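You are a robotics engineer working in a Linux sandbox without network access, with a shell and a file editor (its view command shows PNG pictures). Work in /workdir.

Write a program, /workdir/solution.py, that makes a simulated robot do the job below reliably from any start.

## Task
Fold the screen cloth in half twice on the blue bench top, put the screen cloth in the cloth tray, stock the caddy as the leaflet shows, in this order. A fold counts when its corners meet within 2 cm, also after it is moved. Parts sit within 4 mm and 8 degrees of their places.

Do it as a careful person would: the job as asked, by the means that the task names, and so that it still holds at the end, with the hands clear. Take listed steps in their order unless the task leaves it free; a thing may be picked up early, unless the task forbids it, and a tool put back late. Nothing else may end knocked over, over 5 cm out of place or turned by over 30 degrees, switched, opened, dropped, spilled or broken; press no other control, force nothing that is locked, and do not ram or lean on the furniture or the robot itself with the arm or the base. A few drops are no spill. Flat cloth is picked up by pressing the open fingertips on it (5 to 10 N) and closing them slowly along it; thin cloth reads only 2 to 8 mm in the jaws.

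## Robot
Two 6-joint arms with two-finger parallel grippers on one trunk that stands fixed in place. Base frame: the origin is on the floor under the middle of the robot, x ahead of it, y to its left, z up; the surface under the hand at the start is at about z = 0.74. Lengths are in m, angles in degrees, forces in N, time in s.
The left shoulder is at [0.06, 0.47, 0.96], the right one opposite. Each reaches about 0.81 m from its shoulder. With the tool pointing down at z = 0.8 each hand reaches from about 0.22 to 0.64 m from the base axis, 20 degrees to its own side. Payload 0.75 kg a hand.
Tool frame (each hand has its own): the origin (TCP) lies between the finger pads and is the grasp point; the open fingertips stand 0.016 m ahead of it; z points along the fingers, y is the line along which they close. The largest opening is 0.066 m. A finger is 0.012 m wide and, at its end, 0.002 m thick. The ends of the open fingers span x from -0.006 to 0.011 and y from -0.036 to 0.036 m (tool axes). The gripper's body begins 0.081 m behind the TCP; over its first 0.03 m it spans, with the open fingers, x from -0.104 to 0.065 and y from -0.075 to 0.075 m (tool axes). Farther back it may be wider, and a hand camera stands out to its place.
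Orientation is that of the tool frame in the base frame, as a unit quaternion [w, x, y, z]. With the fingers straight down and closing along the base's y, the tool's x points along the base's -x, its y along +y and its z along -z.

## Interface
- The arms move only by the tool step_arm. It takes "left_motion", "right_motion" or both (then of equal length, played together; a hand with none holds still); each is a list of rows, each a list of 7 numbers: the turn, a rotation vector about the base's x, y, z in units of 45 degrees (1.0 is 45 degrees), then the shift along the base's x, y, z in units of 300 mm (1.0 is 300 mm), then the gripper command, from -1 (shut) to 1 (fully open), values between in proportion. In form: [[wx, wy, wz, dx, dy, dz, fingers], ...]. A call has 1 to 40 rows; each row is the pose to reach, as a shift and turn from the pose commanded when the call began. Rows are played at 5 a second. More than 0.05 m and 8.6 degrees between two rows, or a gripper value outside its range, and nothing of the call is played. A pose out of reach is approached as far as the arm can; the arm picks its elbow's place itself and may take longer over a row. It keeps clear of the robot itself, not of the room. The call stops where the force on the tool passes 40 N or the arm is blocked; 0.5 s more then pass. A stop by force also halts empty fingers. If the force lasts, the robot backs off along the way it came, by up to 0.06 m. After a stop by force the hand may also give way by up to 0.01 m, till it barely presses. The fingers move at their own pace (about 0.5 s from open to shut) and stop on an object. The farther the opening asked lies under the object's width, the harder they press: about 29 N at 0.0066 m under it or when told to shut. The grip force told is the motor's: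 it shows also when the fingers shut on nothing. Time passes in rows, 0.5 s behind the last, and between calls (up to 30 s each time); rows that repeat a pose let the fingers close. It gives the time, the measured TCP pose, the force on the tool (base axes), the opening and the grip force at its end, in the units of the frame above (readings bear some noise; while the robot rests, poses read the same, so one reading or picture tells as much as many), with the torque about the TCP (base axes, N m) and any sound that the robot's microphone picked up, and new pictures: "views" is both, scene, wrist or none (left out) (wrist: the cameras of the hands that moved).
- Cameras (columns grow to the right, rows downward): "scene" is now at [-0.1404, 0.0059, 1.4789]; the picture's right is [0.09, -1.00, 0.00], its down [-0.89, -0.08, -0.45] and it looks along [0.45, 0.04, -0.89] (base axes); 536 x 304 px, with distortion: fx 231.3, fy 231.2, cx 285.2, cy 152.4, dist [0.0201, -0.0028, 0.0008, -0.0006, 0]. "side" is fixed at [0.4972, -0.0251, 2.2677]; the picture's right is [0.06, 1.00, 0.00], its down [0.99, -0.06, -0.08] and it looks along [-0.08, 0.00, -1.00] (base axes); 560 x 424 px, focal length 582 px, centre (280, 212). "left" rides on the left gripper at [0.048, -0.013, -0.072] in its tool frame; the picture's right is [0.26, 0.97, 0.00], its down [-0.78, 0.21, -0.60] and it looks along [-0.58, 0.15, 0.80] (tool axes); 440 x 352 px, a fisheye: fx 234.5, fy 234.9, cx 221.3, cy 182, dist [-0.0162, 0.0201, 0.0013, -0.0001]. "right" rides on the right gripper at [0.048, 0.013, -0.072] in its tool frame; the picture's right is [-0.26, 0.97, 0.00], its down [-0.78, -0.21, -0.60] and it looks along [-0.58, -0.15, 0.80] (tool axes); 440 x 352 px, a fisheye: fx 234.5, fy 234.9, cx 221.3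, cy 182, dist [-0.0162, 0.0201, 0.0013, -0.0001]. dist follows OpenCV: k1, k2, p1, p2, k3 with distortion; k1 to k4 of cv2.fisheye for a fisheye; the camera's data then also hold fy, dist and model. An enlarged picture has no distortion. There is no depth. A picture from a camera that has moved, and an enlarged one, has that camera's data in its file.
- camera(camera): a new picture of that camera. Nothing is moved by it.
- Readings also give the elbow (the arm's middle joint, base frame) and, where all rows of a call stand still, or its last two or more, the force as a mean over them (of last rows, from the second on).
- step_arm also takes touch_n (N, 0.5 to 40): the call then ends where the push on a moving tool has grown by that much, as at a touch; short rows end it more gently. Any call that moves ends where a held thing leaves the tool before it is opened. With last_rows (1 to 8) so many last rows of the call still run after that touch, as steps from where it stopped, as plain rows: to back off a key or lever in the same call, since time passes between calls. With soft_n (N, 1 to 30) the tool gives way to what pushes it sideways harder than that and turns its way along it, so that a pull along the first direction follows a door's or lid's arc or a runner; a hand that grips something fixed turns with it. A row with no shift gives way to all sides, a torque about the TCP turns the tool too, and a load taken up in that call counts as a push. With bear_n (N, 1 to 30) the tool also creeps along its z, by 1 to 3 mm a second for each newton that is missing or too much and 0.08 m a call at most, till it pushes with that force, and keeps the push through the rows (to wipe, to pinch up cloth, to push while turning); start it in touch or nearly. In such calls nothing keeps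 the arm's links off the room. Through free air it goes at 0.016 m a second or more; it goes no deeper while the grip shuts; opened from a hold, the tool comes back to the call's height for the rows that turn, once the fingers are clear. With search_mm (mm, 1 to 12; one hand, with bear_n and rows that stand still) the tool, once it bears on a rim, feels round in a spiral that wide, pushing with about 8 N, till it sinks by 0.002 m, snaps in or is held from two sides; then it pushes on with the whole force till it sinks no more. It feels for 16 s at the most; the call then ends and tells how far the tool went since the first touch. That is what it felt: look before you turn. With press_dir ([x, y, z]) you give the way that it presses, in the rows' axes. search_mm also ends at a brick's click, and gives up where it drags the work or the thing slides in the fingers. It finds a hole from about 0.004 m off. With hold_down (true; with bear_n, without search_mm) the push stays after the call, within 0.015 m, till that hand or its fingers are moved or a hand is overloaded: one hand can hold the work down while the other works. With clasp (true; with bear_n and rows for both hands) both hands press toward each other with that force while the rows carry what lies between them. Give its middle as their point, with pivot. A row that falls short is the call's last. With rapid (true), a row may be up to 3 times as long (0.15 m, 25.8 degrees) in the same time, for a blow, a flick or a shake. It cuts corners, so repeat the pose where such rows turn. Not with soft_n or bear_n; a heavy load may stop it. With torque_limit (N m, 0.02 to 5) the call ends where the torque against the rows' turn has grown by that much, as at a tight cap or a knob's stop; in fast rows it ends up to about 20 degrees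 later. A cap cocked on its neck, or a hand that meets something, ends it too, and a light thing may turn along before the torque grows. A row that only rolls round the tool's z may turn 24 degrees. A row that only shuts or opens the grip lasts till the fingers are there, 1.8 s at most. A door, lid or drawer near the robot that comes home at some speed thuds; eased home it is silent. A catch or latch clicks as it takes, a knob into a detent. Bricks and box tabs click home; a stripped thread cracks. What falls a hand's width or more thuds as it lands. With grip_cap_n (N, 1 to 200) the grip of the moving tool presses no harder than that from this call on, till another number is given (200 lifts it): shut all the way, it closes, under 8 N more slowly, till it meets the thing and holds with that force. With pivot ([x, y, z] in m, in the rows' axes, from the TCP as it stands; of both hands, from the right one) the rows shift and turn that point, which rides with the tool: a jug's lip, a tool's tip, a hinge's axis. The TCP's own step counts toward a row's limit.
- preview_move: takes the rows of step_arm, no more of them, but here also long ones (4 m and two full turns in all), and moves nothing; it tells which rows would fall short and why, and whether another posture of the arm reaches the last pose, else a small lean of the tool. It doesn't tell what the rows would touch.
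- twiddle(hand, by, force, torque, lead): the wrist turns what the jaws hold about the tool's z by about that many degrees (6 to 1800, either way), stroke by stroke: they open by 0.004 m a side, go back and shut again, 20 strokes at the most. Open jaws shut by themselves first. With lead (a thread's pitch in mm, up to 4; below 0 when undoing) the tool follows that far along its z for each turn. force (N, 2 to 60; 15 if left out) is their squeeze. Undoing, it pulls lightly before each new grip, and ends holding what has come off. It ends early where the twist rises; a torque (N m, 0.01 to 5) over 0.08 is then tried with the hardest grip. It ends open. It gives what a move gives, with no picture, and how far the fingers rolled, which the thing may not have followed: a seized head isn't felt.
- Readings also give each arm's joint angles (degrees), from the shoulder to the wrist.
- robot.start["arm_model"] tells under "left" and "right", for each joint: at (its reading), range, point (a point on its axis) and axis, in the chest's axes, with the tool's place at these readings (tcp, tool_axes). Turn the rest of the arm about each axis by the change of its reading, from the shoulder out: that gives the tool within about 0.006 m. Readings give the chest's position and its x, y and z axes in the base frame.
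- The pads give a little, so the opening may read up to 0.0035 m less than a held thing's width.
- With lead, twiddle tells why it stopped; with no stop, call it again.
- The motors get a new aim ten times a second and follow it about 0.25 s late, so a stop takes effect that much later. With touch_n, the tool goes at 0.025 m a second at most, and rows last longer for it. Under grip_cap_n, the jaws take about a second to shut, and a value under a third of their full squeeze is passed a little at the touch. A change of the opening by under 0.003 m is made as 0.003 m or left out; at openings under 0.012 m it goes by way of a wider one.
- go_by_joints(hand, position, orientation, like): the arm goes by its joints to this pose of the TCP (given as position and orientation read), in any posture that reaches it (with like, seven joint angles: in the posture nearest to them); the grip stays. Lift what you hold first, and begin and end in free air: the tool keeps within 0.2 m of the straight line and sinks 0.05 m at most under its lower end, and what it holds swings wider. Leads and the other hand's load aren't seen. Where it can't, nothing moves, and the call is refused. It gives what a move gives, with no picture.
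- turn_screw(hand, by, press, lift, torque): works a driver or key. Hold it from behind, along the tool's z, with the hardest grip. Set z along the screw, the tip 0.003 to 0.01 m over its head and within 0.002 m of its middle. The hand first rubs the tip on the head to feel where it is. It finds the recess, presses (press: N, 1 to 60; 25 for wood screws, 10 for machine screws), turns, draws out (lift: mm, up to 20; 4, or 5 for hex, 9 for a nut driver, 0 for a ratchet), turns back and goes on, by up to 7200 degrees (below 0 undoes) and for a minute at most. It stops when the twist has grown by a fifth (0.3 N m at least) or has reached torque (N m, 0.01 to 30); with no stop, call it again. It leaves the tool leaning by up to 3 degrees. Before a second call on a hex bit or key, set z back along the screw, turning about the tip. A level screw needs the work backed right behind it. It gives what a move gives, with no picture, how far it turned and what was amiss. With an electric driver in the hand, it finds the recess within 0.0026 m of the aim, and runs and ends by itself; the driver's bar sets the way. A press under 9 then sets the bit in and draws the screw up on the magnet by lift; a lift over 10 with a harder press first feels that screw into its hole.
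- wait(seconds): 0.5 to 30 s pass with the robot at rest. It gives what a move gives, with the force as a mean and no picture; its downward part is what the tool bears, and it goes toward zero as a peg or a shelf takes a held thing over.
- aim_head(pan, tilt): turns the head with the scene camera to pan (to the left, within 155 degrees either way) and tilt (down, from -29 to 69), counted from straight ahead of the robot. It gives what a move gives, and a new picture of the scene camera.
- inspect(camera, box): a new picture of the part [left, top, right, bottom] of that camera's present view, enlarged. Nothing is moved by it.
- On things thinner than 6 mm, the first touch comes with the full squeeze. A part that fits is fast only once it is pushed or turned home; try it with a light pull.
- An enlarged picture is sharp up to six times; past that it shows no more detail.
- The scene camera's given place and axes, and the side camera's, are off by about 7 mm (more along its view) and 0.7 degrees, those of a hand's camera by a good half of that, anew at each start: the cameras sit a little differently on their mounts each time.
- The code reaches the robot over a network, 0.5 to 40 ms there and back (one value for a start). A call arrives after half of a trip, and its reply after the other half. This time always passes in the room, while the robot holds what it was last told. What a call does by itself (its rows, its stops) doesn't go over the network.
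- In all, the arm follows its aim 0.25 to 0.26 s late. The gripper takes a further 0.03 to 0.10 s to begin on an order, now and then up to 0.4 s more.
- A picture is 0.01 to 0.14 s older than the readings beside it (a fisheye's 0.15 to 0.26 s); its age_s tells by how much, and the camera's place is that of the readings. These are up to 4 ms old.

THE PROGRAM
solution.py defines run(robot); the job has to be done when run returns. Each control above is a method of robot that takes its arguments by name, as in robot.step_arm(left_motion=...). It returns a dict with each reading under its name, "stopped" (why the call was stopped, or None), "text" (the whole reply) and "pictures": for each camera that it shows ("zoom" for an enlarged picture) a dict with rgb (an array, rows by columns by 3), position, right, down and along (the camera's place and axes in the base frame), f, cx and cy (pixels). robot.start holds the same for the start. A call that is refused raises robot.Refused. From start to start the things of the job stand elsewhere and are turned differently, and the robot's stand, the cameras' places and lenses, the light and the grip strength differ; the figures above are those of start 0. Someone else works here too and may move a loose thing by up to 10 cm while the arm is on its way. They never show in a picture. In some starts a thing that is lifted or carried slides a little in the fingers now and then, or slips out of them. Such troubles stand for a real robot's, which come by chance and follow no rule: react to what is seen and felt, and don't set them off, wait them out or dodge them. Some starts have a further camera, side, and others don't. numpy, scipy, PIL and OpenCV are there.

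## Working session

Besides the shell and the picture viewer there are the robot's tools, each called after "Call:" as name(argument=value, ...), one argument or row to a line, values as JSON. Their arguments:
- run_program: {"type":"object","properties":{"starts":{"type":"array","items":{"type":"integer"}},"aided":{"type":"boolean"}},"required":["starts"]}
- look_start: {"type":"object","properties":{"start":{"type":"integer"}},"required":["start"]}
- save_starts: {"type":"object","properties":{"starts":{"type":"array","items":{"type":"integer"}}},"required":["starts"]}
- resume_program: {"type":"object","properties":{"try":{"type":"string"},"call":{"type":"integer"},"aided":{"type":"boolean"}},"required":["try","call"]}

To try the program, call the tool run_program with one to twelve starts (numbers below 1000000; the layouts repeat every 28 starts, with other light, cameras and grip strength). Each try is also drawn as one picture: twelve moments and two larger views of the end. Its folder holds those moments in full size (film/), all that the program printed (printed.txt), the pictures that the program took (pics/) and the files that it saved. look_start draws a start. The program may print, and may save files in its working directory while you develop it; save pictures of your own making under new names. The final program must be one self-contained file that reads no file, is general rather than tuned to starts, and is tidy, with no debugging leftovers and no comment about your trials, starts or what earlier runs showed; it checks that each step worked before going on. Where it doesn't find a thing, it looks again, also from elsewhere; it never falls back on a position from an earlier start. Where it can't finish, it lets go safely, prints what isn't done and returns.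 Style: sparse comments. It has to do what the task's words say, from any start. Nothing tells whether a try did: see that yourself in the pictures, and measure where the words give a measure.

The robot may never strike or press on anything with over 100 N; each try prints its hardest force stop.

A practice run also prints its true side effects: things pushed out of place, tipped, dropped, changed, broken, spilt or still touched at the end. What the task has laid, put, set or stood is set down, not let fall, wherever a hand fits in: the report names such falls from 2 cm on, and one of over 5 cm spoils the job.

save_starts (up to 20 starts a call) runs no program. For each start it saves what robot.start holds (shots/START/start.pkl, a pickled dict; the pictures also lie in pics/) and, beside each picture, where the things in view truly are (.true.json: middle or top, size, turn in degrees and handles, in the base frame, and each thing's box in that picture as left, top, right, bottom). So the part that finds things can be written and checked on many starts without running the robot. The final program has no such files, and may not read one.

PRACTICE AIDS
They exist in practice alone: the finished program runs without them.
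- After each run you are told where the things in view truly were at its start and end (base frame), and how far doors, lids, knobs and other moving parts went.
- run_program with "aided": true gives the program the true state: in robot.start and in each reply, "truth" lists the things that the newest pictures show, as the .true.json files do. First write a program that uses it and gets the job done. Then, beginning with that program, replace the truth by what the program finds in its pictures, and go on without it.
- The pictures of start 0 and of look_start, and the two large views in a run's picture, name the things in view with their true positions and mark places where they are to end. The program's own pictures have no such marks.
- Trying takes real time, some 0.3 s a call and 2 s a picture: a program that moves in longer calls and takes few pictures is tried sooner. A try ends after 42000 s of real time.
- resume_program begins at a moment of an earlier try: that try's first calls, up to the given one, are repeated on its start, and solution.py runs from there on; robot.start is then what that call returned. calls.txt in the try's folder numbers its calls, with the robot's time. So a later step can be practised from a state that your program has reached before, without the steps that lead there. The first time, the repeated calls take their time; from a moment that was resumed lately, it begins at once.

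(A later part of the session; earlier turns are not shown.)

```bash
cd /workdir && cat exp/e44.py exp/e46.py exp/h1.py exp/dbg.py; cat tools/mk.sh tools/arg.sh tools/ru.sh
```

```text
SIDEWAYS=0.002; TAP=(0.009,0.012); CURVE=(0.07,0.09)
LOW=[(0.01,0.012),(0.06,0.025),(0.18,0.036),(0.32,0.044),(0.46,0.046),(0.6,0.046),(0.74,0.044),(0.88,0.036),(1,0.02)]
HIGH=[(0.01,0.012),(0.06,0.035),(0.18,0.058),(0.32,0.066),(0.46,0.066),(0.6,0.066),(0.74,0.062),(0.88,0.042),(1,0.022)]
def close2(rig, way, gap, shift, roll, lead, cap):
    steps = []
    for part in np.r_[np.linspace(0.1, 1, 10), 1, 1]:
        tip = at(-left_of(way), 0) * roll * part
        steps.append([*tip, *(at(way * (shift * part + lead * min(1, 3 * part)), 0) + np.cross(np.radians(tip), TIP * UP)), gap * (1 - part)])
    if not rig.push({"left": steps}, grip_cap_n=cap):
        rig.grip({"left": 0.0}, rest=2)
def carry(rig, bench, frame, corner, gap=0.04, inset=0.065, shift=0.02, lead=0.006, roll=1, lean=5, outside=0.009, force=5, cap=20, LEAN=0, H=HIGH, fine=False, hang=False, back=()):
    t = corner[1] - inset
    go(rig, {"left": across(rig, frame, corner[0] - 0.138, t, 0.06)}, {"left": gap}, rest=2)
    crease = corner[0] - 0.146 - (edge_near(rim_in(rig.wrist("left"), frame), [corner[0] - 0.146, t], -U, 0.02) or 0)
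    straddle(rig, frame, across, crease, t, -1, gap, lean, force, outside)
    note("cloth", frame, "land")
    close2(rig, frame.u, gap, shift, roll, lead, cap)
    packet, goal = Frame(frame.xy(*corner - 0.074), frame.angle), Frame(bench.tray.xy(0, 0.022), bench.tray.angle - 90)
    hold = packet.local(tip_of(rig.pose("left")))
    note("look", "left")
    note("cloth", frame, "hold", hold, rig.gap("left") * 1000, rig.reading['left_grip_force'])
    if fine:
        rig.grip({'left':0.0},rest=25); note("cloth", frame, "hold", rig.gap("left") * 1000)
    poses = [across(rig, trailing(packet, goal, share), hold[0] + 0.4 * max(0, z - 0.02), hold[1], z, -LEAN * min(1, 0.3 + 10 * share)) for share, z in H]
    if hang:
        P=lambda f,s,z: across(rig,f,hold[0]+s,hold[1],z)
        rig.move({'left':[P(packet,s,z) for s,z in((0.003,0.015),(0.025,0.06),(0.06,0.12),(0.08,0.165))]},pace=0.012,rest=3); rig.wrist('left'); note('cloth',packet,'mid',rig.gap('left')*1000)
        a=Frame(packet.xy(hold[0]+0.08,hold[1]),packet.angle); b=Frame(goal.xy(hold[0]+0.10,hold[1]),goal.angle)
        rig.move({'left':[across(rig,between(a,b,k),0,0,0.175) for k in(.25,.5,.75,1)]},pace=0.015,rest=5); note('cloth',goal,'mid',rig.gap('left')*1000)
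        rig.move({'left':[P(goal,s,z) for s,z in((0.095,0.125),(0.065,0.095),(0.025,0.055),(0,0.022))]},pace=0.01); note('cloth',goal,'mid',rig.gap('left')*1000,goal.local(tip_of(rig.pose('left'))))
    for ks in [] if hang else ([[k] for k in range(len(H))] if fine else [range(4),range(4,len(H))]):
        rig.move({"left": [poses[k] for k in ks]}, pace=0.012)
        if fine: rig.wrist('left')
        f=trailing(packet, goal, H[ks[-1]][0]); note("cloth", f, "mid", rig.gap("left") * 1000, f.local(tip_of(rig.pose('left'))))
    for s,z in back:
        rig.move({'left':across(rig,goal,hold[0]+s,hold[1],z,-LEAN)},pace=0.004); rig.wrist('left'); p=tip_of(rig.pose('left'))
        note('cloth',goal,'down',rig.gap('left')*1000,goal.local(p),(p[2]-BENCH)*1000)
    if back: hold[0]+=back[-1][0]
    rig.grip({"left": 0.02}, rows=2, rest=1, grip_cap_n=200)
    go(rig, {"left": [across(rig, goal, hold[0] - s, hold[1], z, -LEAN) for s, z in ((0.022, 0.028), (0.035, 0.07))]}, {"left": 0.036}, pace=0.008)
    go(rig, {"left": across(rig, goal, 0.07, 0.06, 0.09)}, {"left": 0.04}, rest=2); rig.wrist('left'); note('cloth',goal,'tray')
def run(robot):
    carry(*restore(robot,'packet'),**ARGS)
MID=[(0.01,0.012),(0.06,0.025),(0.18,0.036),(0.32,0.044),(0.46,0.048),(0.6,0.055),(0.74,0.06),(0.88,0.05),(1,0.022)]
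SIDEWAYS=0.002; TAP=(0.009,0.012); CURVE=(0.07,0.09)
def tl(rig,f):
    Q=tc(rig)[[3,0,1,2]]; return f.local(world(rig)(Q))
def draw(rig, frame, edge, t, by, floor, force=3, lean=2, gap=0.038, shift=0.018):
    s=edge+0.004-gap/2
    P=lambda s,z: across(rig,frame,s,t,floor+z,lean)
    go(rig,{'left':P(s,0.05)},{'left':gap})
    touch_down(rig,{'left':P(s,0.004)},gap,force)
    p=tip_of(rig.pose('left')); note('pressed',(frame.local(p)-[s,t])*1000,(p[2]-BENCH-floor)*1000,rig.gap('left')*1000,rig.reading['left_force'])
    close_by(rig,-frame.u,gap,shift)
    q=frame.local(tip_of(rig.pose('left'))); rig.wrist('left'); note('cloth',frame,'hold',q,rig.gap('left')*1000)
    rig.move({'left':P(q[0],0.022)},pace=0.005); rig.wrist('left'); note('cloth',frame,'mid',rig.gap('left')*1000)
    e=edge-0.03+by
    rig.move({'left':[P(e,0.02),P(e,0.011)]},pace=0.005); note('cloth',frame,'down',frame.local(tip_of(rig.pose('left'))),rig.gap('left')*1000)
    rig.move({'left':P(e+0.012,0.012)},{'left':0.024},pace=0.003,grip_cap_n=200)
    rig.move({'left':[P(e+0.022,0.013),P(e+0.022,0.05)]},pace=0.006)
def run(robot):
    rig,bench,goal=restore(robot,'tray')
    L=tl(rig,goal); by=L[:3,0].mean()-L[3,0]
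    draw(rig,goal,L[3,0],L[3,1]-0.022,by,0.004,**ARGS)
    go(rig, {"left": across(rig, goal, 0.07, 0.06, 0.09)}, {"left": 0.04}, rest=2); rig.wrist('left'); note('cloth',goal,'tray')
RIG=[None]; KEEP={}; NK=[0]
def keep(tag,v,**k):
    cv2.imwrite('s_%s.png'%tag,v.rgb[...,::-1].astype(np.uint8)); d=dict(v.__dict__); d['rgb']=v.rgb.astype(np.uint8); d['likeness']={}
    pickle.dump(dict(view=d,truth=dict(RIG[0].robot.T),**k),open('k_%s.pkl'%tag,'wb'))
_w=Rig.wrist; _z=Rig.zoom
def _wr(self,h,box=None):
    v=_w(self,h,box); keep('%03d%s'%(self.robot.n,h[0]),v); return v
def _zo(self,p):
    v=_z(self,p); keep('%03dz'%self.robot.n,v); return v
Rig.wrist=_wr; Rig.zoom=_zo
mm=lambda a:' '.join('(%s)'%' '.join('%.0f'%(1000*v) for v in r) for r in a)
SC=[None]
def world(rig):
    """truth -> calibrated frame, by the spread cloth"""
    v,T=SC[0]; C=corners_in(rig,v); C=np.array([C[norm(C-t).argmin()] for t in T]); ang,sh=rigid_fit(T,C)
    return lambda xy: spun(np.array(xy)[...,:2],ang)+sh
_sc=see_cloth
def see_cloth(rig):
    v=_sc(rig)
    if rig.robot.T['screen cloth']['lies_open']>0.95 or SC[0] is None: SC[0]=v,tc(rig)[:,:2]
    return v
def fmt(a): return ' '.join('%.1f'%x if isinstance(x,float) else str(np.round(x,1)) if isinstance(x,np.ndarray) else str(x) for x in a)
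def true_off(rig,p):
    t=rig.robot.T[p.name]; C=rig.robot.T['cleaning caddy']; return 'true %s z%.0f t%d'%(((t['centre'][:2]-spun(p.hole,C['yaw'])-C['centre'][:2])*1000).round(1),(t['foot_top_z'][0]-CADDY_TOP)*1000,t['tilt'])
def note(tag,*a):
    rig=RIG[0]; T=rig.robot.T; n='#%d'%rig.robot.n
    if tag=='tray': t=a[0].tray; log('N tray',n,t and ((t.origin-world(rig)(T['cloth tray inside']['top']))*1000).round(),a[0].edge)
    elif tag=='parts':
        to=world(rig); log('N parts',n,'caddy %.2f'%a[1],((a[0].caddy[:2]-to(T['cleaning caddy']['centre']))*1000).round(),' '.join('%.2f/%.0f'%(e,1000*norm(xy[:2]-to(T[p.name]['centre']))) for p,(xy,e) in a[2].items()))
    elif tag=='cloth':
        f=a[0]; rig.zoom(around(f.xy(0.0),0.2)); t=T['screen cloth']; Q=tc(rig)[[3,0,1,2]]; L=np.c_[f.local(world(rig)(Q)),Q[:,2]-0.741]
        ex=[(np.array([np.nan if y is None else y for y in x])*1000) if isinstance(x,(list,np.ndarray)) else x for x in a[2:]]
        if a[1] in('f1','take','far'): txt=mm([L[1]-L[0],L[2]-L[3]])+' c3,c2 '+mm(L[[0,3],:2])
        else: txt=mm(L[1:]-L[0])+' max %.0f top %.0f c3 '%(1000*norm(Q[:,None]-Q).max(),t['top_z']*1000-740)+mm(L[:1])
        log('C',a[1],n,txt,fmt(ex))
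    elif tag=='save': save(*a)
    elif tag=='look': rig.wrist(a[0])
    elif tag=='FAILED': log('FAILED',n,*a)
    elif a and isinstance(a[0],Part): log('P',tag,n,fmt([('%.2f'%x if isinstance(x,float) else x) for x in a[1:]]),true_off(rig,a[0]) if tag in('over','left','trouble','slid','held') else '')
    else: log('N',tag,n,fmt(a))
_run=run
_ri=Rig.__init__
def _init(self,robot): _ri(self,robot); RIG[0]=self
Rig.__init__=_init
def run(robot):
    _run(Spy(robot)); rig=RIG[0]; rig.aim_head(0,50); rig.zoom(area((0.2,-0.6),(0.7,0.6))); T=rig.robot.T; Q=tc(rig); tr=T['cloth tray inside']['top']
    log('R cloth max %.0f xy %.0f off %s'%(1000*norm(Q[:,None]-Q).max(),1000*norm((Q[:,None]-Q)[...,:2]).max(),mm([np.array(T['screen cloth']['centre'])-tr])),'| parts',*['ok' if norm(T[p.name]['centre'][:2]-spun(p.hole,T['cleaning caddy']['yaw'])-T['cleaning caddy']['centre'][:2])<0.004 and T[p.name]['tilt']<8 and abs(T[p.name]['foot_top_z'][0]-0.745)<0.003 else true_off(rig,p) for p in PARTS])
def plain(o):
    if isinstance(o,Part): return ('Part',o.name)
    if isinstance(o,(View,Frame,Arm)): return (type(o).__name__,{k:({} if k=='likeness' else v) for k,v in o.__dict__.items()})
    return ('raw',o)
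def unplain(o):
    if o[0]=='Part': return [p for p in PARTS if p.name==o[1]][0]
    if o[0]=='raw': return o[1]
    x=globals()[o[0]].__new__(globals()[o[0]]); x.__dict__.update(o[1]); return x
def save(tag,b,*more):
    rig=RIG[0]; rig.grip({'left':rig.arms['left'].order}); log('SAVE',tag,rig.robot.n)
    pickle.dump(dict(x=rig.calibration.x,arms={h:plain(a) for h,a in rig.arms.items()},whole=plain(rig.whole),head=rig.head,reading={k:v for k,v in rig.reading.items() if k!='pictures'},T=rig.robot.T,sc=(plain(SC[0][0]),SC[0][1]),
      parts={p.name:f for p,f in b.parts.items()},seated=[p.name for p in b.seated],caddy=b.caddy,tray=plain(b.tray),edge=b.edge,more=[plain(m) for m in more]),open('state_%s.pkl'%tag,'wb'))
def restore(robot,tag):
    import glob
    d=pickle.load(open(sorted(glob.glob('/workdir/runs/*_start%d/state_%s.pkl'%(START,tag)))[0],'rb')); rig=RIG[0]=Rig.__new__(Rig); rig.robot=Spy(robot); rig.robot.T=d['T']
    rig.arms={h:unplain(a) for h,a in d['arms'].items()}; rig.calibration=Calibration(rig.arms); rig.calibration.x=d['x']; rig.whole=unplain(d['whole']); rig.head=d['head']; rig.reading=d['reading']; SC[0]=unplain(d['sc'][0]),d['sc'][1]
    b=Bench(rig); P={p.name:p for p in PARTS}; b.parts={P[n]:f for n,f in d['parts'].items()}; b.seated=[P[n] for n in d['seated']]; b.caddy=d['caddy']; b.tray=unplain(d['tray']); b.edge=d['edge']
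    return rig,b,*[unplain(m) for m in d['more']]
import os,time,pickle
np.set_printoptions(precision=4,suppress=True,linewidth=200)
_LOG=open('log.txt','w',buffering=1)
def log(*a): print(*a,file=_LOG)
START=int(os.getcwd().split('start')[-1].split('_')[0]); K=START//28
class Spy:
    def __init__(s,rb): s.rb=rb; s.start=rb.start; s.Refused=rb.Refused; s.T={t['name']:t for t in rb.start.get('truth',[])}; s.T0=dict(s.T); s.n=0
    def __getattr__(s,n):
        def f(**k):
            r=getattr(s.rb,n)(**k); s.n+=1
            for t in r.get('truth',[]) or []: s.T[t['name']]=t
            if r.get('stopped'): log('STOP call',s.n,r['stopped'])
            elif n=='step_arm' and any(w in r['text'] for w in('short','reach','could not','limit')): log('SHORT call',s.n,[l[max(0,max(l.find(w) for w in('short','reach','limit'))-100):][:200] for l in r['text'].split('\n') if any(w in l for w in('short','reach','could not','limit'))][0][-200:])
            return r
        return f
def st(rig,tag,*hs):
    for h in hs or HANDS: log(tag,'#',rig.robot.n,h,rig.pose(h).round(3),'gap',rig.gap(h),'F',rig.reading[h+'_force'],rig.reading[h+'_grip_force'])
def tc(rig): return np.array(rig.robot.T['screen cloth']['own_corners'])

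#!/bin/sh
cd /workdir; cat src/[a-g]_*.py exp/dbg.py exp/h1.py "$@" > solution.py; python3 tools/lint.py
#!/bin/sh
cd /workdir; f=$1; shift; echo "TAKE=HEIGHTS=LEAN=0; ARGS=dict($*)" > exp/arg.py; tools/mk.sh exp/$f.py exp/arg.py
#!/bin/sh
for d in /workdir/runs/$1_*; do echo ${d##*start}; grep -E "^($2) " $d/log.txt | sed "s/'//g; s/  */ /g; s/, / /g; s/: /=/g; s/np.float64//g; s/\.\([] ]\)/\1/g" | cut -c1-${3:-170}; done
```

```bash
cd /workdir && cat src/c_room.py src/c_see.py src/c_things.py
```

```text
def block(low, high, step=0.016):
    sides = [np.linspace(a, b, int(np.ceil((b - a) / step)) + 1) for a, b in zip(low, high)]
    return np.stack(np.meshgrid(*sides), -1).reshape(-1, 3)


FINGER = np.array([[TIP, 0.006, 0.002], [-0.007, 0.013, 0.012], [-0.027, 0.020, 0.022], [-0.037, 0.024, 0.026],
                   [-0.050, 0.030, 0.028], [-0.075, 0.022, 0.028]])
BODY = {hand: np.vstack([block([-0.022, -0.077, -0.074], [0.022, 0.077, -0.074]),
                         block([-0.037, -0.077, -0.094], [0.033, 0.077, -0.094]),
                         block([0.041, y - 0.014, -0.097], [0.069, y + 0.014, -0.069], 0.028),
                         block([-0.115, -0.022, -0.14], [-0.06, 0.022, -0.097], 0.028),
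                         *[at(0.037 * toward(np.arange(0, 360, 45)), z) for z in (-0.12, -0.15, -0.18)]])
        for hand, y in zip(HANDS, (-0.016, 0.016))}


def finger_points(side, gap):
    levels = np.arange(TIP, -0.076, -0.0113)
    wide, thick = (np.interp(-levels, -FINGER[:, 0], FINGER[:, k]) for k in (1, 2))
    return np.vstack([np.c_[PAD_X + x * wide, side * (gap / 2 + y * thick), levels]
                      for x, y in ((-1, 0.2), (-1, 1), (0, 1), (1, 1), (1, 0.2))])


def hand_points(hand, gap):
    """Points on the hand's outside, in its tool frame."""
    return np.vstack([finger_points(-1, gap), finger_points(1, gap), BODY[hand]])


class Solid:
    """An upright box with rounded corners; without sides it is a cylinder."""

    def __init__(self, centre, top, sides=(0, 0), radius=0.0, angle=0.0):
        self.centre, self.top, self.angle = np.array(centre[:2], float), top, angle
        self.half, self.radius = np.array(sides) / 2, radius

    def distance(self, points):
        out = np.abs(spun(points[..., :2] - self.centre, -self.angle)) - self.half
        beside = norm(np.maximum(out, 0)) + np.minimum(out.max(-1), 0) - self.radius
        above = points[..., 2] - self.top
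        return np.hypot(np.maximum(beside, 0), np.maximum(above, 0)) + np.minimum(np.maximum(beside, above), 0)


TRUNK = Solid((0, 0), 0.84, (0.36, 1.4))


def clearance(points, solids):
    return min([0.1] + [solid.distance(points).min() for solid in solids])


def swept(hand, poses, gap):
    points = hand_points(hand, gap)
    return np.vstack([points @ axes(pose).T + pose[:3] for pose in poses])


FINGER_RIM = np.array([[0.0108, 0.0068, 0.005], [0.0082, 0.0005, TIP], [-0.0023, 0.0, TIP], [-0.0062, 0.001, 0.005]])


def find_tips(views):
    """The outer corners of the two open fingertips: tool points and their pixels."""
    view = views[-1]
    (p, R), (c, C) = view.read_tool, view.given
    light = blur(np.log(np.max([v.rgb.max(2) for v in views], axis=0) + 20), 0.7)
    shifts = np.stack(np.meshgrid(*[np.arange(-24, 24.1, 0.5)] * 2), -1).reshape(-1, 2)
    tips, pixels = [], []
    for side in (-1, 1):
        rim = (FINGER_RIM + [0, view.gap / 2, 0]) * [1, side, 1]
        rim_pixels = view.centre + view.f * view.bend((p + rim @ R.T - c) @ C)
        score = 0
        for a, b in zip(rim_pixels[:-1], rim_pixels[1:]):
            out = left_of(unit(b - a)) * -np.sign(cross2(b - a, rim_pixels.mean(0) - a))
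            line = np.linspace(a, b, 10)[1:-1] + shifts[:, None]
            score = score + np.minimum(sample(light, line + 1.2 * out) - sample(light, line - 1.2 * out), 0.8).mean(1)
        if score.max() < 0.8:
            return None
        tips.append(rim[1])
        pixels.append(rim_pixels[1] + shifts[score.argmax()])
    return np.array(tips), np.array(pixels)


def yellow(rgb):
    r, g, b = np.moveaxis(rgb, -1, 0)
    return (g - b > 0.2 * g + 12) & (g > 0.64 * r) & (g < 1.08 * r) & (r > 0.42 * np.percentile(r, 97))


def blue(rgb):
    r, g, b = np.moveaxis(rgb, -1, 0)
    return (b - r > 0.3 * b + 6) & (b > 1.1 * g) & (g > 1.1 * r)


def pale(rgb):
    return (np.ptp(rgb, axis=-1) < 0.22 * rgb.max(-1)) & (rgb.max(-1) > 0.45 * np.percentile(rgb.max(-1), 97))


def largest(mask):
    count, labels, stats, _ = cv2.connectedComponentsWithStats(mask.astype(np.uint8))
    return labels == 1 + stats[1:, cv2.CC_STAT_AREA].argmax() if count > 1 else np.zeros_like(mask, bool)


def cloth_rim(view, ground=blue):
    """Pixels where the cloth borders on what it lies on, and their outward directions."""
    rgb = blur(view.rgb, 0.8)
    contours = cv2.findContours(yellow(rgb).astype(np.uint8), cv2.RETR_EXTERNAL, cv2.CHAIN_APPROX_NONE)[0]
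    if not contours:
        return np.zeros((0, 2)), np.zeros((0, 2))
    least = max(map(cv2.contourArea, contours)) / 12
    rims = [gaussian_filter1d(c[:, 0].astype(float), 1.5, axis=0, mode="wrap") for c in contours if cv2.contourArea(c) >= least]
    rim = np.vstack(rims)
    out = left_of(unit(np.vstack([np.roll(r, -3, 0) - np.roll(r, 3, 0) for r in rims])))
    steps = np.arange(-4, 4.1, 0.25)
    across = sample(rgb[..., 0] - rgb[..., 2], rim[:, None] + out[:, None] * steps[:, None])
    inner, outer = across[:, :4].mean(1, keepdims=True), across[:, -4:].mean(1, keepdims=True)
    share = np.clip((across - outer) / np.maximum(inner - outer, 1), 0, 1).mean(1)
    good = (sample(ground(rgb).astype(np.float32), rim + 4 * out) > 0.9) & view.shows(rim, 6)
    return (rim + out * (8.25 * share - 4.125)[:, None])[good], out[good]


def rim_on_bench(view, pixels, out):
    points = view.ground(pixels, CLOTH_Z)
    along = unit(view.ground(pixels + left_of(out), CLOTH_Z) - points)
    normals = left_of(along)
    return points, normals * np.sign((normals * (view.ground(pixels + out, CLOTH_Z) - points)).sum(1))[:, None]


def match_rim(rig, view, scene):
    """Ties a hand camera to the scene camera by the cloth's rim; False if they do not agree."""
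    calibration = rig.calibration
    scene_pixels, scene_out = cloth_rim(scene)
    pixels, out = cloth_rim(view)
    if min(len(pixels), len(scene_pixels)) < 60:
        return False
    known, known_normals = rim_on_bench(calibration.place(scene), scene_pixels, scene_out)
    keep = np.linspace(0, len(pixels) - 1, 60).astype(int)
    pixels, out = pixels[keep], out[keep]
    tree = cKDTree(np.c_[known, 0.04 * known_normals])
    before = calibration.x.copy(), list(calibration.terms)
    for reach, spread in ((0.06, 0.02), (0.025, 0.008), (0.012, 0.003)):
        points, normals = rim_on_bench(calibration.place(view), pixels, out)
        distance, nearest = tree.query(np.c_[points, 0.04 * normals])
        good = distance < reach
        if good.sum() < 20:
            calibration.x, calibration.terms = before
            return False
        calibration.terms = list(before[1])
        calibration.add_shared(view, pixels[good], scene, scene_pixels[nearest[good]], CLOTH_Z, spread,
                               known_normals[nearest[good]])
        calibration.solve(2)
    calibration.place(scene)
    return True


def quad_corners(points, normals):
    """Corners, anticlockwise, of the square rim, of which one side may be hidden; None if more is."""
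    if len(points) < 40:
        return None
    outs = toward(np.degrees(np.angle(np.exp(4j * np.radians(bearing(normals))).sum())) / 4 + np.array([0, 90, 180, 270]))
    sides = [points[normals @ out > 0.85] for out in outs]
    sides = [side[np.abs(side @ out - np.median(side @ out)) < 0.02] if len(side) else side for side, out in zip(sides, outs)]
    seen = [len(side) > 8 and np.ptp(side @ left_of(out)) > 0.1 for side, out in zip(sides, outs)]
    if sum(seen) < 3:
        return None
    sides = [sides[k] if seen[k] else sides[k - 2] + outs[k] * (CLOTH_SIDE - 0.002) for k in range(4)]
    corners = []
    for pair in ((0, 1), (1, 2), (2, 3), (3, 0)):
        corner = sum(outs[k] * np.median(sides[k] @ outs[k]) for k in pair)
        for _ in range(2):
            lines = []
            for k in pair:
                far = norm(sides[k] - corner)
                near = sides[k][far <= max(0.07, far.min() + 0.06, np.sort(far)[5])].astype(np.float32)
                dx, dy, x, y = cv2.fitLine(near, cv2.DIST_L1, 0, 1e-4, 1e-3)[:, 0]
                lines.append(([-dy, dx], dx * y - dy * x))
            corner = np.linalg.lstsq(*map(np.array, zip(*lines)), rcond=None)[0]
        corners.append(corner)
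    return np.array(corners, float)


# Log red over green, log blue over green, log brightness over the bench's; then their spreads.
SHADES = {"bench": (-0.41, 0.33, -0.1, 0.11, 0.1, 0.45), "black": (0.0, 0.03, -0.9, 0.08, 0.08, 0.33),
          "grey": (-0.04, 0.06, -0.35, 0.08, 0.08, 0.45), "white": (-0.02, 0.0, 0.25, 0.08, 0.07, 0.42),
          "teal": (-1.05, 0.05, -0.2, 0.3, 0.1, 0.6), "green": (-0.76, -0.42, -0.4, 0.2, 0.2, 0.6),
          "orange": (0.6, -0.85, 0.1, 0.13, 0.25, 0.6), "pink": (0.38, 0.18, 0.1, 0.13, 0.09, 0.55),
          "purple": (0.32, 0.7, -0.2, 0.17, 0.17, 0.6), "red": (0.95, 0.1, -0.1, 0.25, 0.14, 0.6)}
BENCH_TONE = np.array([-0.39, 0.325, 0])
CADDY_TOP = BENCH + 0.0288
HOLE_FLOOR = BENCH + 0.005
RING = 0.0045


def unhidden(view):
    """The pixels that neither the robot's plate nor the fingers cover."""
    grid = np.stack(np.meshgrid(*[np.arange(4, n + 4, 8) for n in view.size]), -1)
    behind = view.ground(grid, TRUNK.top)[..., 0] if view.p[2] > TRUNK.top else np.ones(grid.shape[:2])
    mask = (cv2.resize(behind, None, fx=8, fy=8)[:view.size[1], :view.size[0]] > TRUNK.half[0] + 0.005).astype(np.uint8)
    if view.owner != "scene":
        p, R = view.tool
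        for side in (-1, 1):
            points = finger_points(side, view.gap)
            for level in np.arange(TIP, -0.04, -0.0113):
                pixels = view.pixel(p + points[np.abs(points[:, 2] - level + 0.006) < 0.008] @ R.T)
                cv2.fillConvexPoly(mask, cv2.convexHull(np.clip(pixels, -4000, 4000).astype(np.int32)), 0)
    return grown(mask, -2).astype(np.float32)


def likeness(view, shade):
    """How well each pixel shows a shade, from 0 to 1, with the bench as colour standard; "any" tells which pixels count."""
    if not view.likeness:
        r, g, b = np.moveaxis(np.log(blur(view.rgb, 0.6) + 12), -1, 0)
        seen = np.stack([r - g, b - g, np.maximum(np.maximum(r, g), b)], -1)
        bench = (np.abs(seen[..., :2] - BENCH_TONE[:2]) < 0.2).all(-1)
        seen -= np.median(seen[bench], axis=0) - BENCH_TONE if bench.mean() > 0.03 else [0, 0, np.log(135)]
        view.likeness["any"] = unhidden(view)
        for name, s in SHADES.items():
            far = (((seen - s[:3]) / s[3:]) ** 2).sum(-1)
            view.likeness[name] = np.exp(-far ** 1.5 / 6).astype(np.float32) * view.likeness["any"]
    return view.likeness[shade]


def facing(eye, axis):
    """Axes of a round thing: toward the eye, sideways, along it."""
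    side = unit(np.cross(axis, eye))
    return np.stack([np.cross(side, axis), side, np.broadcast_to(axis, side.shape)], -2)


class Part:
    """A round thing: its hole in the caddy, where it is held, and its outline as height, radius, shade; all in mm."""

    def __init__(self, name, hole, hold, *outline):
        self.name, self.hole, self.hold, self.shade = name, np.array(hole) / 1000, hold / 1000, outline[0][2]
        self.levels, self.radii = np.array([point[:2] for point in outline]).T / 1000
        self.shades = [point[2] for point in outline]
        self.height, self.radius = self.levels[-1], self.radii[0]
        self.ring = self.radius + 0.0015 + RING / 2
        self.bands = []
        for k in range(1, len(outline)):
            if k == 1 or self.shades[k] != self.shades[k - 1]:
                self.bands.append((self.shades[k], []))
            (r0, r1), (z0, z1) = self.radii[k - 1:k + 1], self.levels[k - 1:k + 1]
            count = int(np.hypot(r1 - r0, z1 - z0) / 0.014) + 1
            for share in (np.arange(count) + 0.5) / count:
                r, z = r0 + (r1 - r0) * share, z0 + (z1 - z0) * share
                for c, s in toward(np.array([-52, 0, 52] + [130, -130] * int(r1 == 0))):
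                    self.bands[-1][1].append((r * c, r * s, z, (z1 - z0) * c * r / count, (r0 - r1) * r / count))
        for side in (-1, 1):
            self.bands.append(("bench", [(0, side * (self.radius + 0.005), z, 1e-4, 5e-5) for z in np.linspace(0.1, 0.9, 4) * self.height]))
        self.bands.append(("bench", [(self.radius + 0.006, 0, 0, 1e-4, 1e-4), (-max(self.radii[-2], 0.01) - 0.006, 0, self.height, 1e-4, 1e-4)]))

    def width(self, z):
        return 2 * np.interp(z, self.levels, self.radii)

    def evidence(self, views, feet, axis=UP):
        """How well the pictures bear out that the part is there, from 0 to 1; every band has to fit."""
        eyes = [unit(view.p - feet - axis * self.height / 2) for view in views]
        frames = [facing(eye, axis) for eye in eyes]
        total = weights = 0
        for shade, marks in self.bands:
            marks, fit, seen, area = np.array(marks), 0, 0, 1e-9
            for view, eye, frame in zip(views, eyes, frames):
                pixels = view.pixel(feet[..., None, :] + marks[:, :3] @ frame)
                shown = np.maximum((frame[..., ::2, :] * eye[..., None, :]).sum(-1) @ marks[:, 3:].T, 0)
                fit = fit + (sample(likeness(view, shade), pixels) * shown).sum(-1)
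                seen = seen + (sample(likeness(view, "any"), pixels) * shown).sum(-1)
                area = area + shown.sum(-1)
            least = 0.25 if shade == "bench" else 0.04
            total = total + np.sqrt(area) * np.log(least + (1 - least) * (fit + 0.02 * area) / (seen + 0.1 * area))
            weights = weights + np.sqrt(area)
        return np.exp(total / weights)

    def edges(self, eye, foot, axis):
        """The visible edges: points from the foot, ways out of the shade and along the edge, and the shades."""
        frame = facing(eye - foot, axis)
        ahead, _, above = frame @ (eye - foot)
        found = []
        for k in range(1, len(self.levels)):
            (r0, r1), (z0, z1), shade = self.radii[k - 1:k + 1], self.levels[k - 1:k + 1], self.shades[k]
            if z1 - z0 > 0.005:
                for z in np.arange(z0 + 0.002, z1, 0.004):
                    r = self.width(z) / 2
                    c = (r + (r1 - r0) / (z1 - z0) * (above - z)) / ahead
                    for s in np.array([-1, 1]) * np.sqrt(1 - c * c) if abs(c) < 0.8 else ():
                        found.append((shade, [r * c, r * s, z], [c, s, 0], [(r1 - r0) * c, (r1 - r0) * s, z1 - z0]))
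            if k == 1 or shade != self.shades[k - 1]:
                for c, s in toward(np.linspace(-60, 60, 21 if k == 1 else 9)):
                    if c * ahead > r0 + 0.004:
                        found.append((shade, [r0 * c, r0 * s, z0], [0, 0, -1] if z1 > z0 else [c, s, 0], [-s, c, 0]))
            if r1 == 0 and r0 > 0.005:
                found += [(shade, [r0 * c, r0 * s, z0], [c, s, 0], [-s, c, 0]) for c, s in toward(np.linspace(100, 260, 13))]
        shades, *vectors = map(np.array, zip(*found))
        return *(v @ frame for v in vectors), shades

    def opening(self, play):
        return self.width(self.hold - 0.008) + play

    def solids(self, foot):
        """The standing part as a stack of cylinders."""
        steps = [k for k in range(len(self.levels) - 1) if self.radii[k] > self.radii[k + 1:].max() + 0.0015]
        return [Solid(foot, foot[2] + (self.levels[k] + self.levels[k + 1]) / 2, radius=self.radii[k:].max()) for k in steps]


# In the leaflet's order.
PARTS = [
    Part("screen spray", (-28.9, 31), 66, (0, 16, "teal"), (43, 16, "teal"), (66, 16, "white"), (78.5, 16, "teal"),
         (81.5, 11, "teal"), (93, 11, "white"), (93, 7, "white"), (108, 7, "white"), (108, 0, "white")),
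    Part("solvent bottle", (-88.2, 31), 58, (0, 19, "white"), (38.5, 19, "white"), (61, 19, "black"), (69, 19, "white"),
         (80, 10, "white"), (92.5, 10, "black"), (92.5, 5, "black"), (106, 2, "black"), (106, 0, "black")),
    Part("air blower", (86.65, 31), 46, (0, 22, "orange"), (44, 22, "orange"), (55, 19.2, "orange"), (64, 13, "orange"),
         (69, 7.5, "orange"), (108, 2, "black"), (108, 0, "black")),
    Part("finger cot tube", (25.4, 31), 58, (0, 14.5, "grey"), (32, 14.5, "grey"), (54.6, 14.5, "white"), (60, 14.5, "grey"),
         (70, 15, "black"), (70, 0, "black")),
    Part("sticker tub", (86.65, -34.5), 50, (0, 17.5, "pink"), (49.4, 17.5, "pink"), (58, 18, "white"), (58, 0, "white")),
    Part("inspection torch", (25.4, -34.5), 78, (0, 11.5, "purple"), (64.5, 11.5, "purple"), (72, 14, "purple"), (84, 14, "black"),
         (84, 11, "black"), (84, 0, "white")),
    Part("lens brush", (-28.9, -34.5), 47, (0, 10.5, "red"), (49.6, 10.5, "red"), (52, 7.5, "red"), (62, 6.5, "any"),
         (80, 9, "black"), (80, 0, "black")),
    Part("swab tube", (-88.2, -34.5), 72, (0, 13, "green"), (41, 13, "green"), (64, 13, "white"), (74, 13, "green"),
         (86, 13.5, "white"), (86, 0, "white"))]


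def climb(score, start, steps, rounds=3):
    """The best place near a start, by grids that get finer."""
    grid = np.stack(np.meshgrid(*[np.arange(-2, 3)] * len(steps)), -1).reshape(-1, len(steps))
    for k in range(rounds):
        places = start + grid * steps / 2 ** k
        scores = score(places)
        start = places[scores.argmax()]
    return start, scores.max()


def find_standing(part, views, low, high, solids=()):
    """The likeliest foot of a standing part between two corners and beside some solids, and how sure that is."""
    def score(xy):
        return part.evidence(views, at(xy, BENCH))
    places = block([*low, BENCH], [*high, BENCH], 0.005)
    for solid in solids:
        places = places[solid.distance(places + 0.02 * UP) > 0.005]
    best = places[np.argsort(-score(places))[:5], :2]
    xy, sure = max((climb(score, xy, [0.003] * 2) for xy in best), key=lambda found: found[1])
    return at(xy, BENCH), sure


def fit_edges(view, place, freedoms, outs, alongs, shades, reaches):
    """Moves a model, place(change), till its edges lie on the picture's; a change of 1 is a likely one."""
    change, tones = np.zeros(freedoms), np.log(blur(view.rgb, 0.8) + 30)
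    for reach in reaches:
        points = place(change)
        pixels, scale = view.pixel(points), view.f[0] / norm(points - view.p).mean()
        normals = left_of(unit(view.pixel(points + 0.001 * unit(alongs)) - pixels))
        normals *= np.sign((normals * (view.pixel(points + 0.001 * outs) - pixels)).sum(1))[:, None]
        steps, half = np.arange(-reach * scale - 0.5, reach * scale + 0.6, 0.25), max(1.5, 0.0008 * scale)
        line = pixels[:, None] + normals[:, None] * steps[:, None]

        def drop(image, by):
            return sample(image, line - by * normals[:, None]) - sample(image, line + by * normals[:, None])
        fits = sum(drop(likeness(view, shade), half) * (shades == shade)[:, None] for shade in set(shades))
        response = np.sqrt(np.maximum(fits, 0)) * norm(drop(tones, 0.7)) * (sample(likeness(view, "any"), line + half * normals[:, None]) > 0.9)
        best = response.argmax(1)
        good = (fits[np.arange(len(best)), best] > 0.15) & (response.max(1) > 0.03) & (best > 0) & (best < len(steps) - 1)
        found, noise = line[np.arange(len(best)), best], max(0.4, 0.15 * reach * scale)

        def miss(x):
            d = ((view.pixel(place(x)) - found) * normals).sum(1)[good] / noise
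            return np.r_[0.5 * np.sign(d) * np.sqrt(np.log1p(d * d)), x]
        change = least_squares(miss, change, method="lm").x
    return change, good & (np.abs(((view.pixel(place(change)) - found) * normals).sum(1)) < 2 * noise)


def fit_part(part, view, foot, axis, ways, turns, reaches, above=-1.0):
    """The part's foot and axis by its edges, and the share of them found; it may shift along ways and turn about its hold."""
    edges = part.edges(view.p, foot, axis)
    points, outs, alongs, shades = (column[edges[0] @ axis > above] for column in edges)
    ways, turns, hold = np.reshape(ways, (-1, 3)), np.reshape(turns, (-1, 3)), axis * part.hold

    def place(change, points=points):
        return foot + hold + change[:len(ways)] @ ways + (points - hold) @ turn(change[len(ways):] @ turns).T
    change, found = fit_edges(view, place, len(ways) + len(turns), outs, alongs, shades, reaches)
    foot, top = place(change, np.array([[0, 0, 0], axis]))
    return foot, top - foot, found.mean()


def fit_caddy(view, caddy, reaches):
    """The middles of the holes by the edges of their rings, and the share of each ring found."""
    holes = at(caddy[:2] + spun([part.hole for part in PARTS], caddy[2]), CADDY_TOP)
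    ways, middle = at(toward(np.arange(0, 360, 15)), 0), holes.mean(0)
    rows = [(hole + way * (part.ring + side * RING / 2), side * way, np.cross(UP, way), part.shade)
            for hole, part in zip(holes, PARTS) for way in ways for side in (-1, 1)]
    points, outs, alongs, shades = map(np.array, zip(*rows))

    def place(change, points=points):
        return middle + change[:3] * [0.006, 0.006, 0.003] + (points - middle) @ turn(change[3:] * np.radians([0.8, 0.8, 3])).T
    change, found = fit_edges(view, place, 6, outs, alongs, shades, reaches)
    return place(change, holes), found.reshape(len(PARTS), -1).mean(1)


def plan_view(image, view, low, high, z, step):
    """A picture redrawn on a level, rows along x and columns along y."""
    xy = np.stack(np.meshgrid(*[np.arange(a, b, step) for a, b in zip(low, high)], indexing="ij"), -1)
    return sample(image, view.pixel(at(xy, z))), xy


def find_caddy(views, low, high, step=0.002):
    """The caddy's middle and angle by its coloured rings, and how sure that is."""
    offsets = np.arange(-17, 18) * step
    distance, rings = np.hypot(*np.meshgrid(offsets, offsets)), []
    for part in PARTS:
        plans, xy = zip(*[plan_view(likeness(view, part.shade), view, low, high, CADDY_TOP, step) for view in views])
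        on, off = np.abs(distance - part.ring) < 0.002, np.abs(np.abs(distance - part.ring) - 0.006) < 0.002
        rings.append(blur(np.maximum(cv2.filter2D(np.mean(plans, axis=0), -1, on / on.sum() - off / off.sum()), 0), 0.8))

    def score(places):
        return np.mean([sample(ring, ((places[:, :2] + spun(part.hole, places[:, 2]) - low) / step)[:, ::-1])
                        for part, ring in zip(PARTS, rings)], axis=0)
    angles = np.arange(0, 360, 1.5)
    places = np.vstack([np.c_[xy[0].reshape(-1, 2)[ring.argmax()] - spun(part.hole, angles), angles] for part, ring in zip(PARTS, rings)])
    return climb(score, places[score(places).argmax()], [0.002, 0.002, 1.0], 4)


def fit_standing(part, view, foot):
    foot, _, share = fit_part(part, view, foot, UP, np.diag([0.004, 0.004, 0.002]), [], (0.005, 0.0025, 0.0015))
    return foot, share
```

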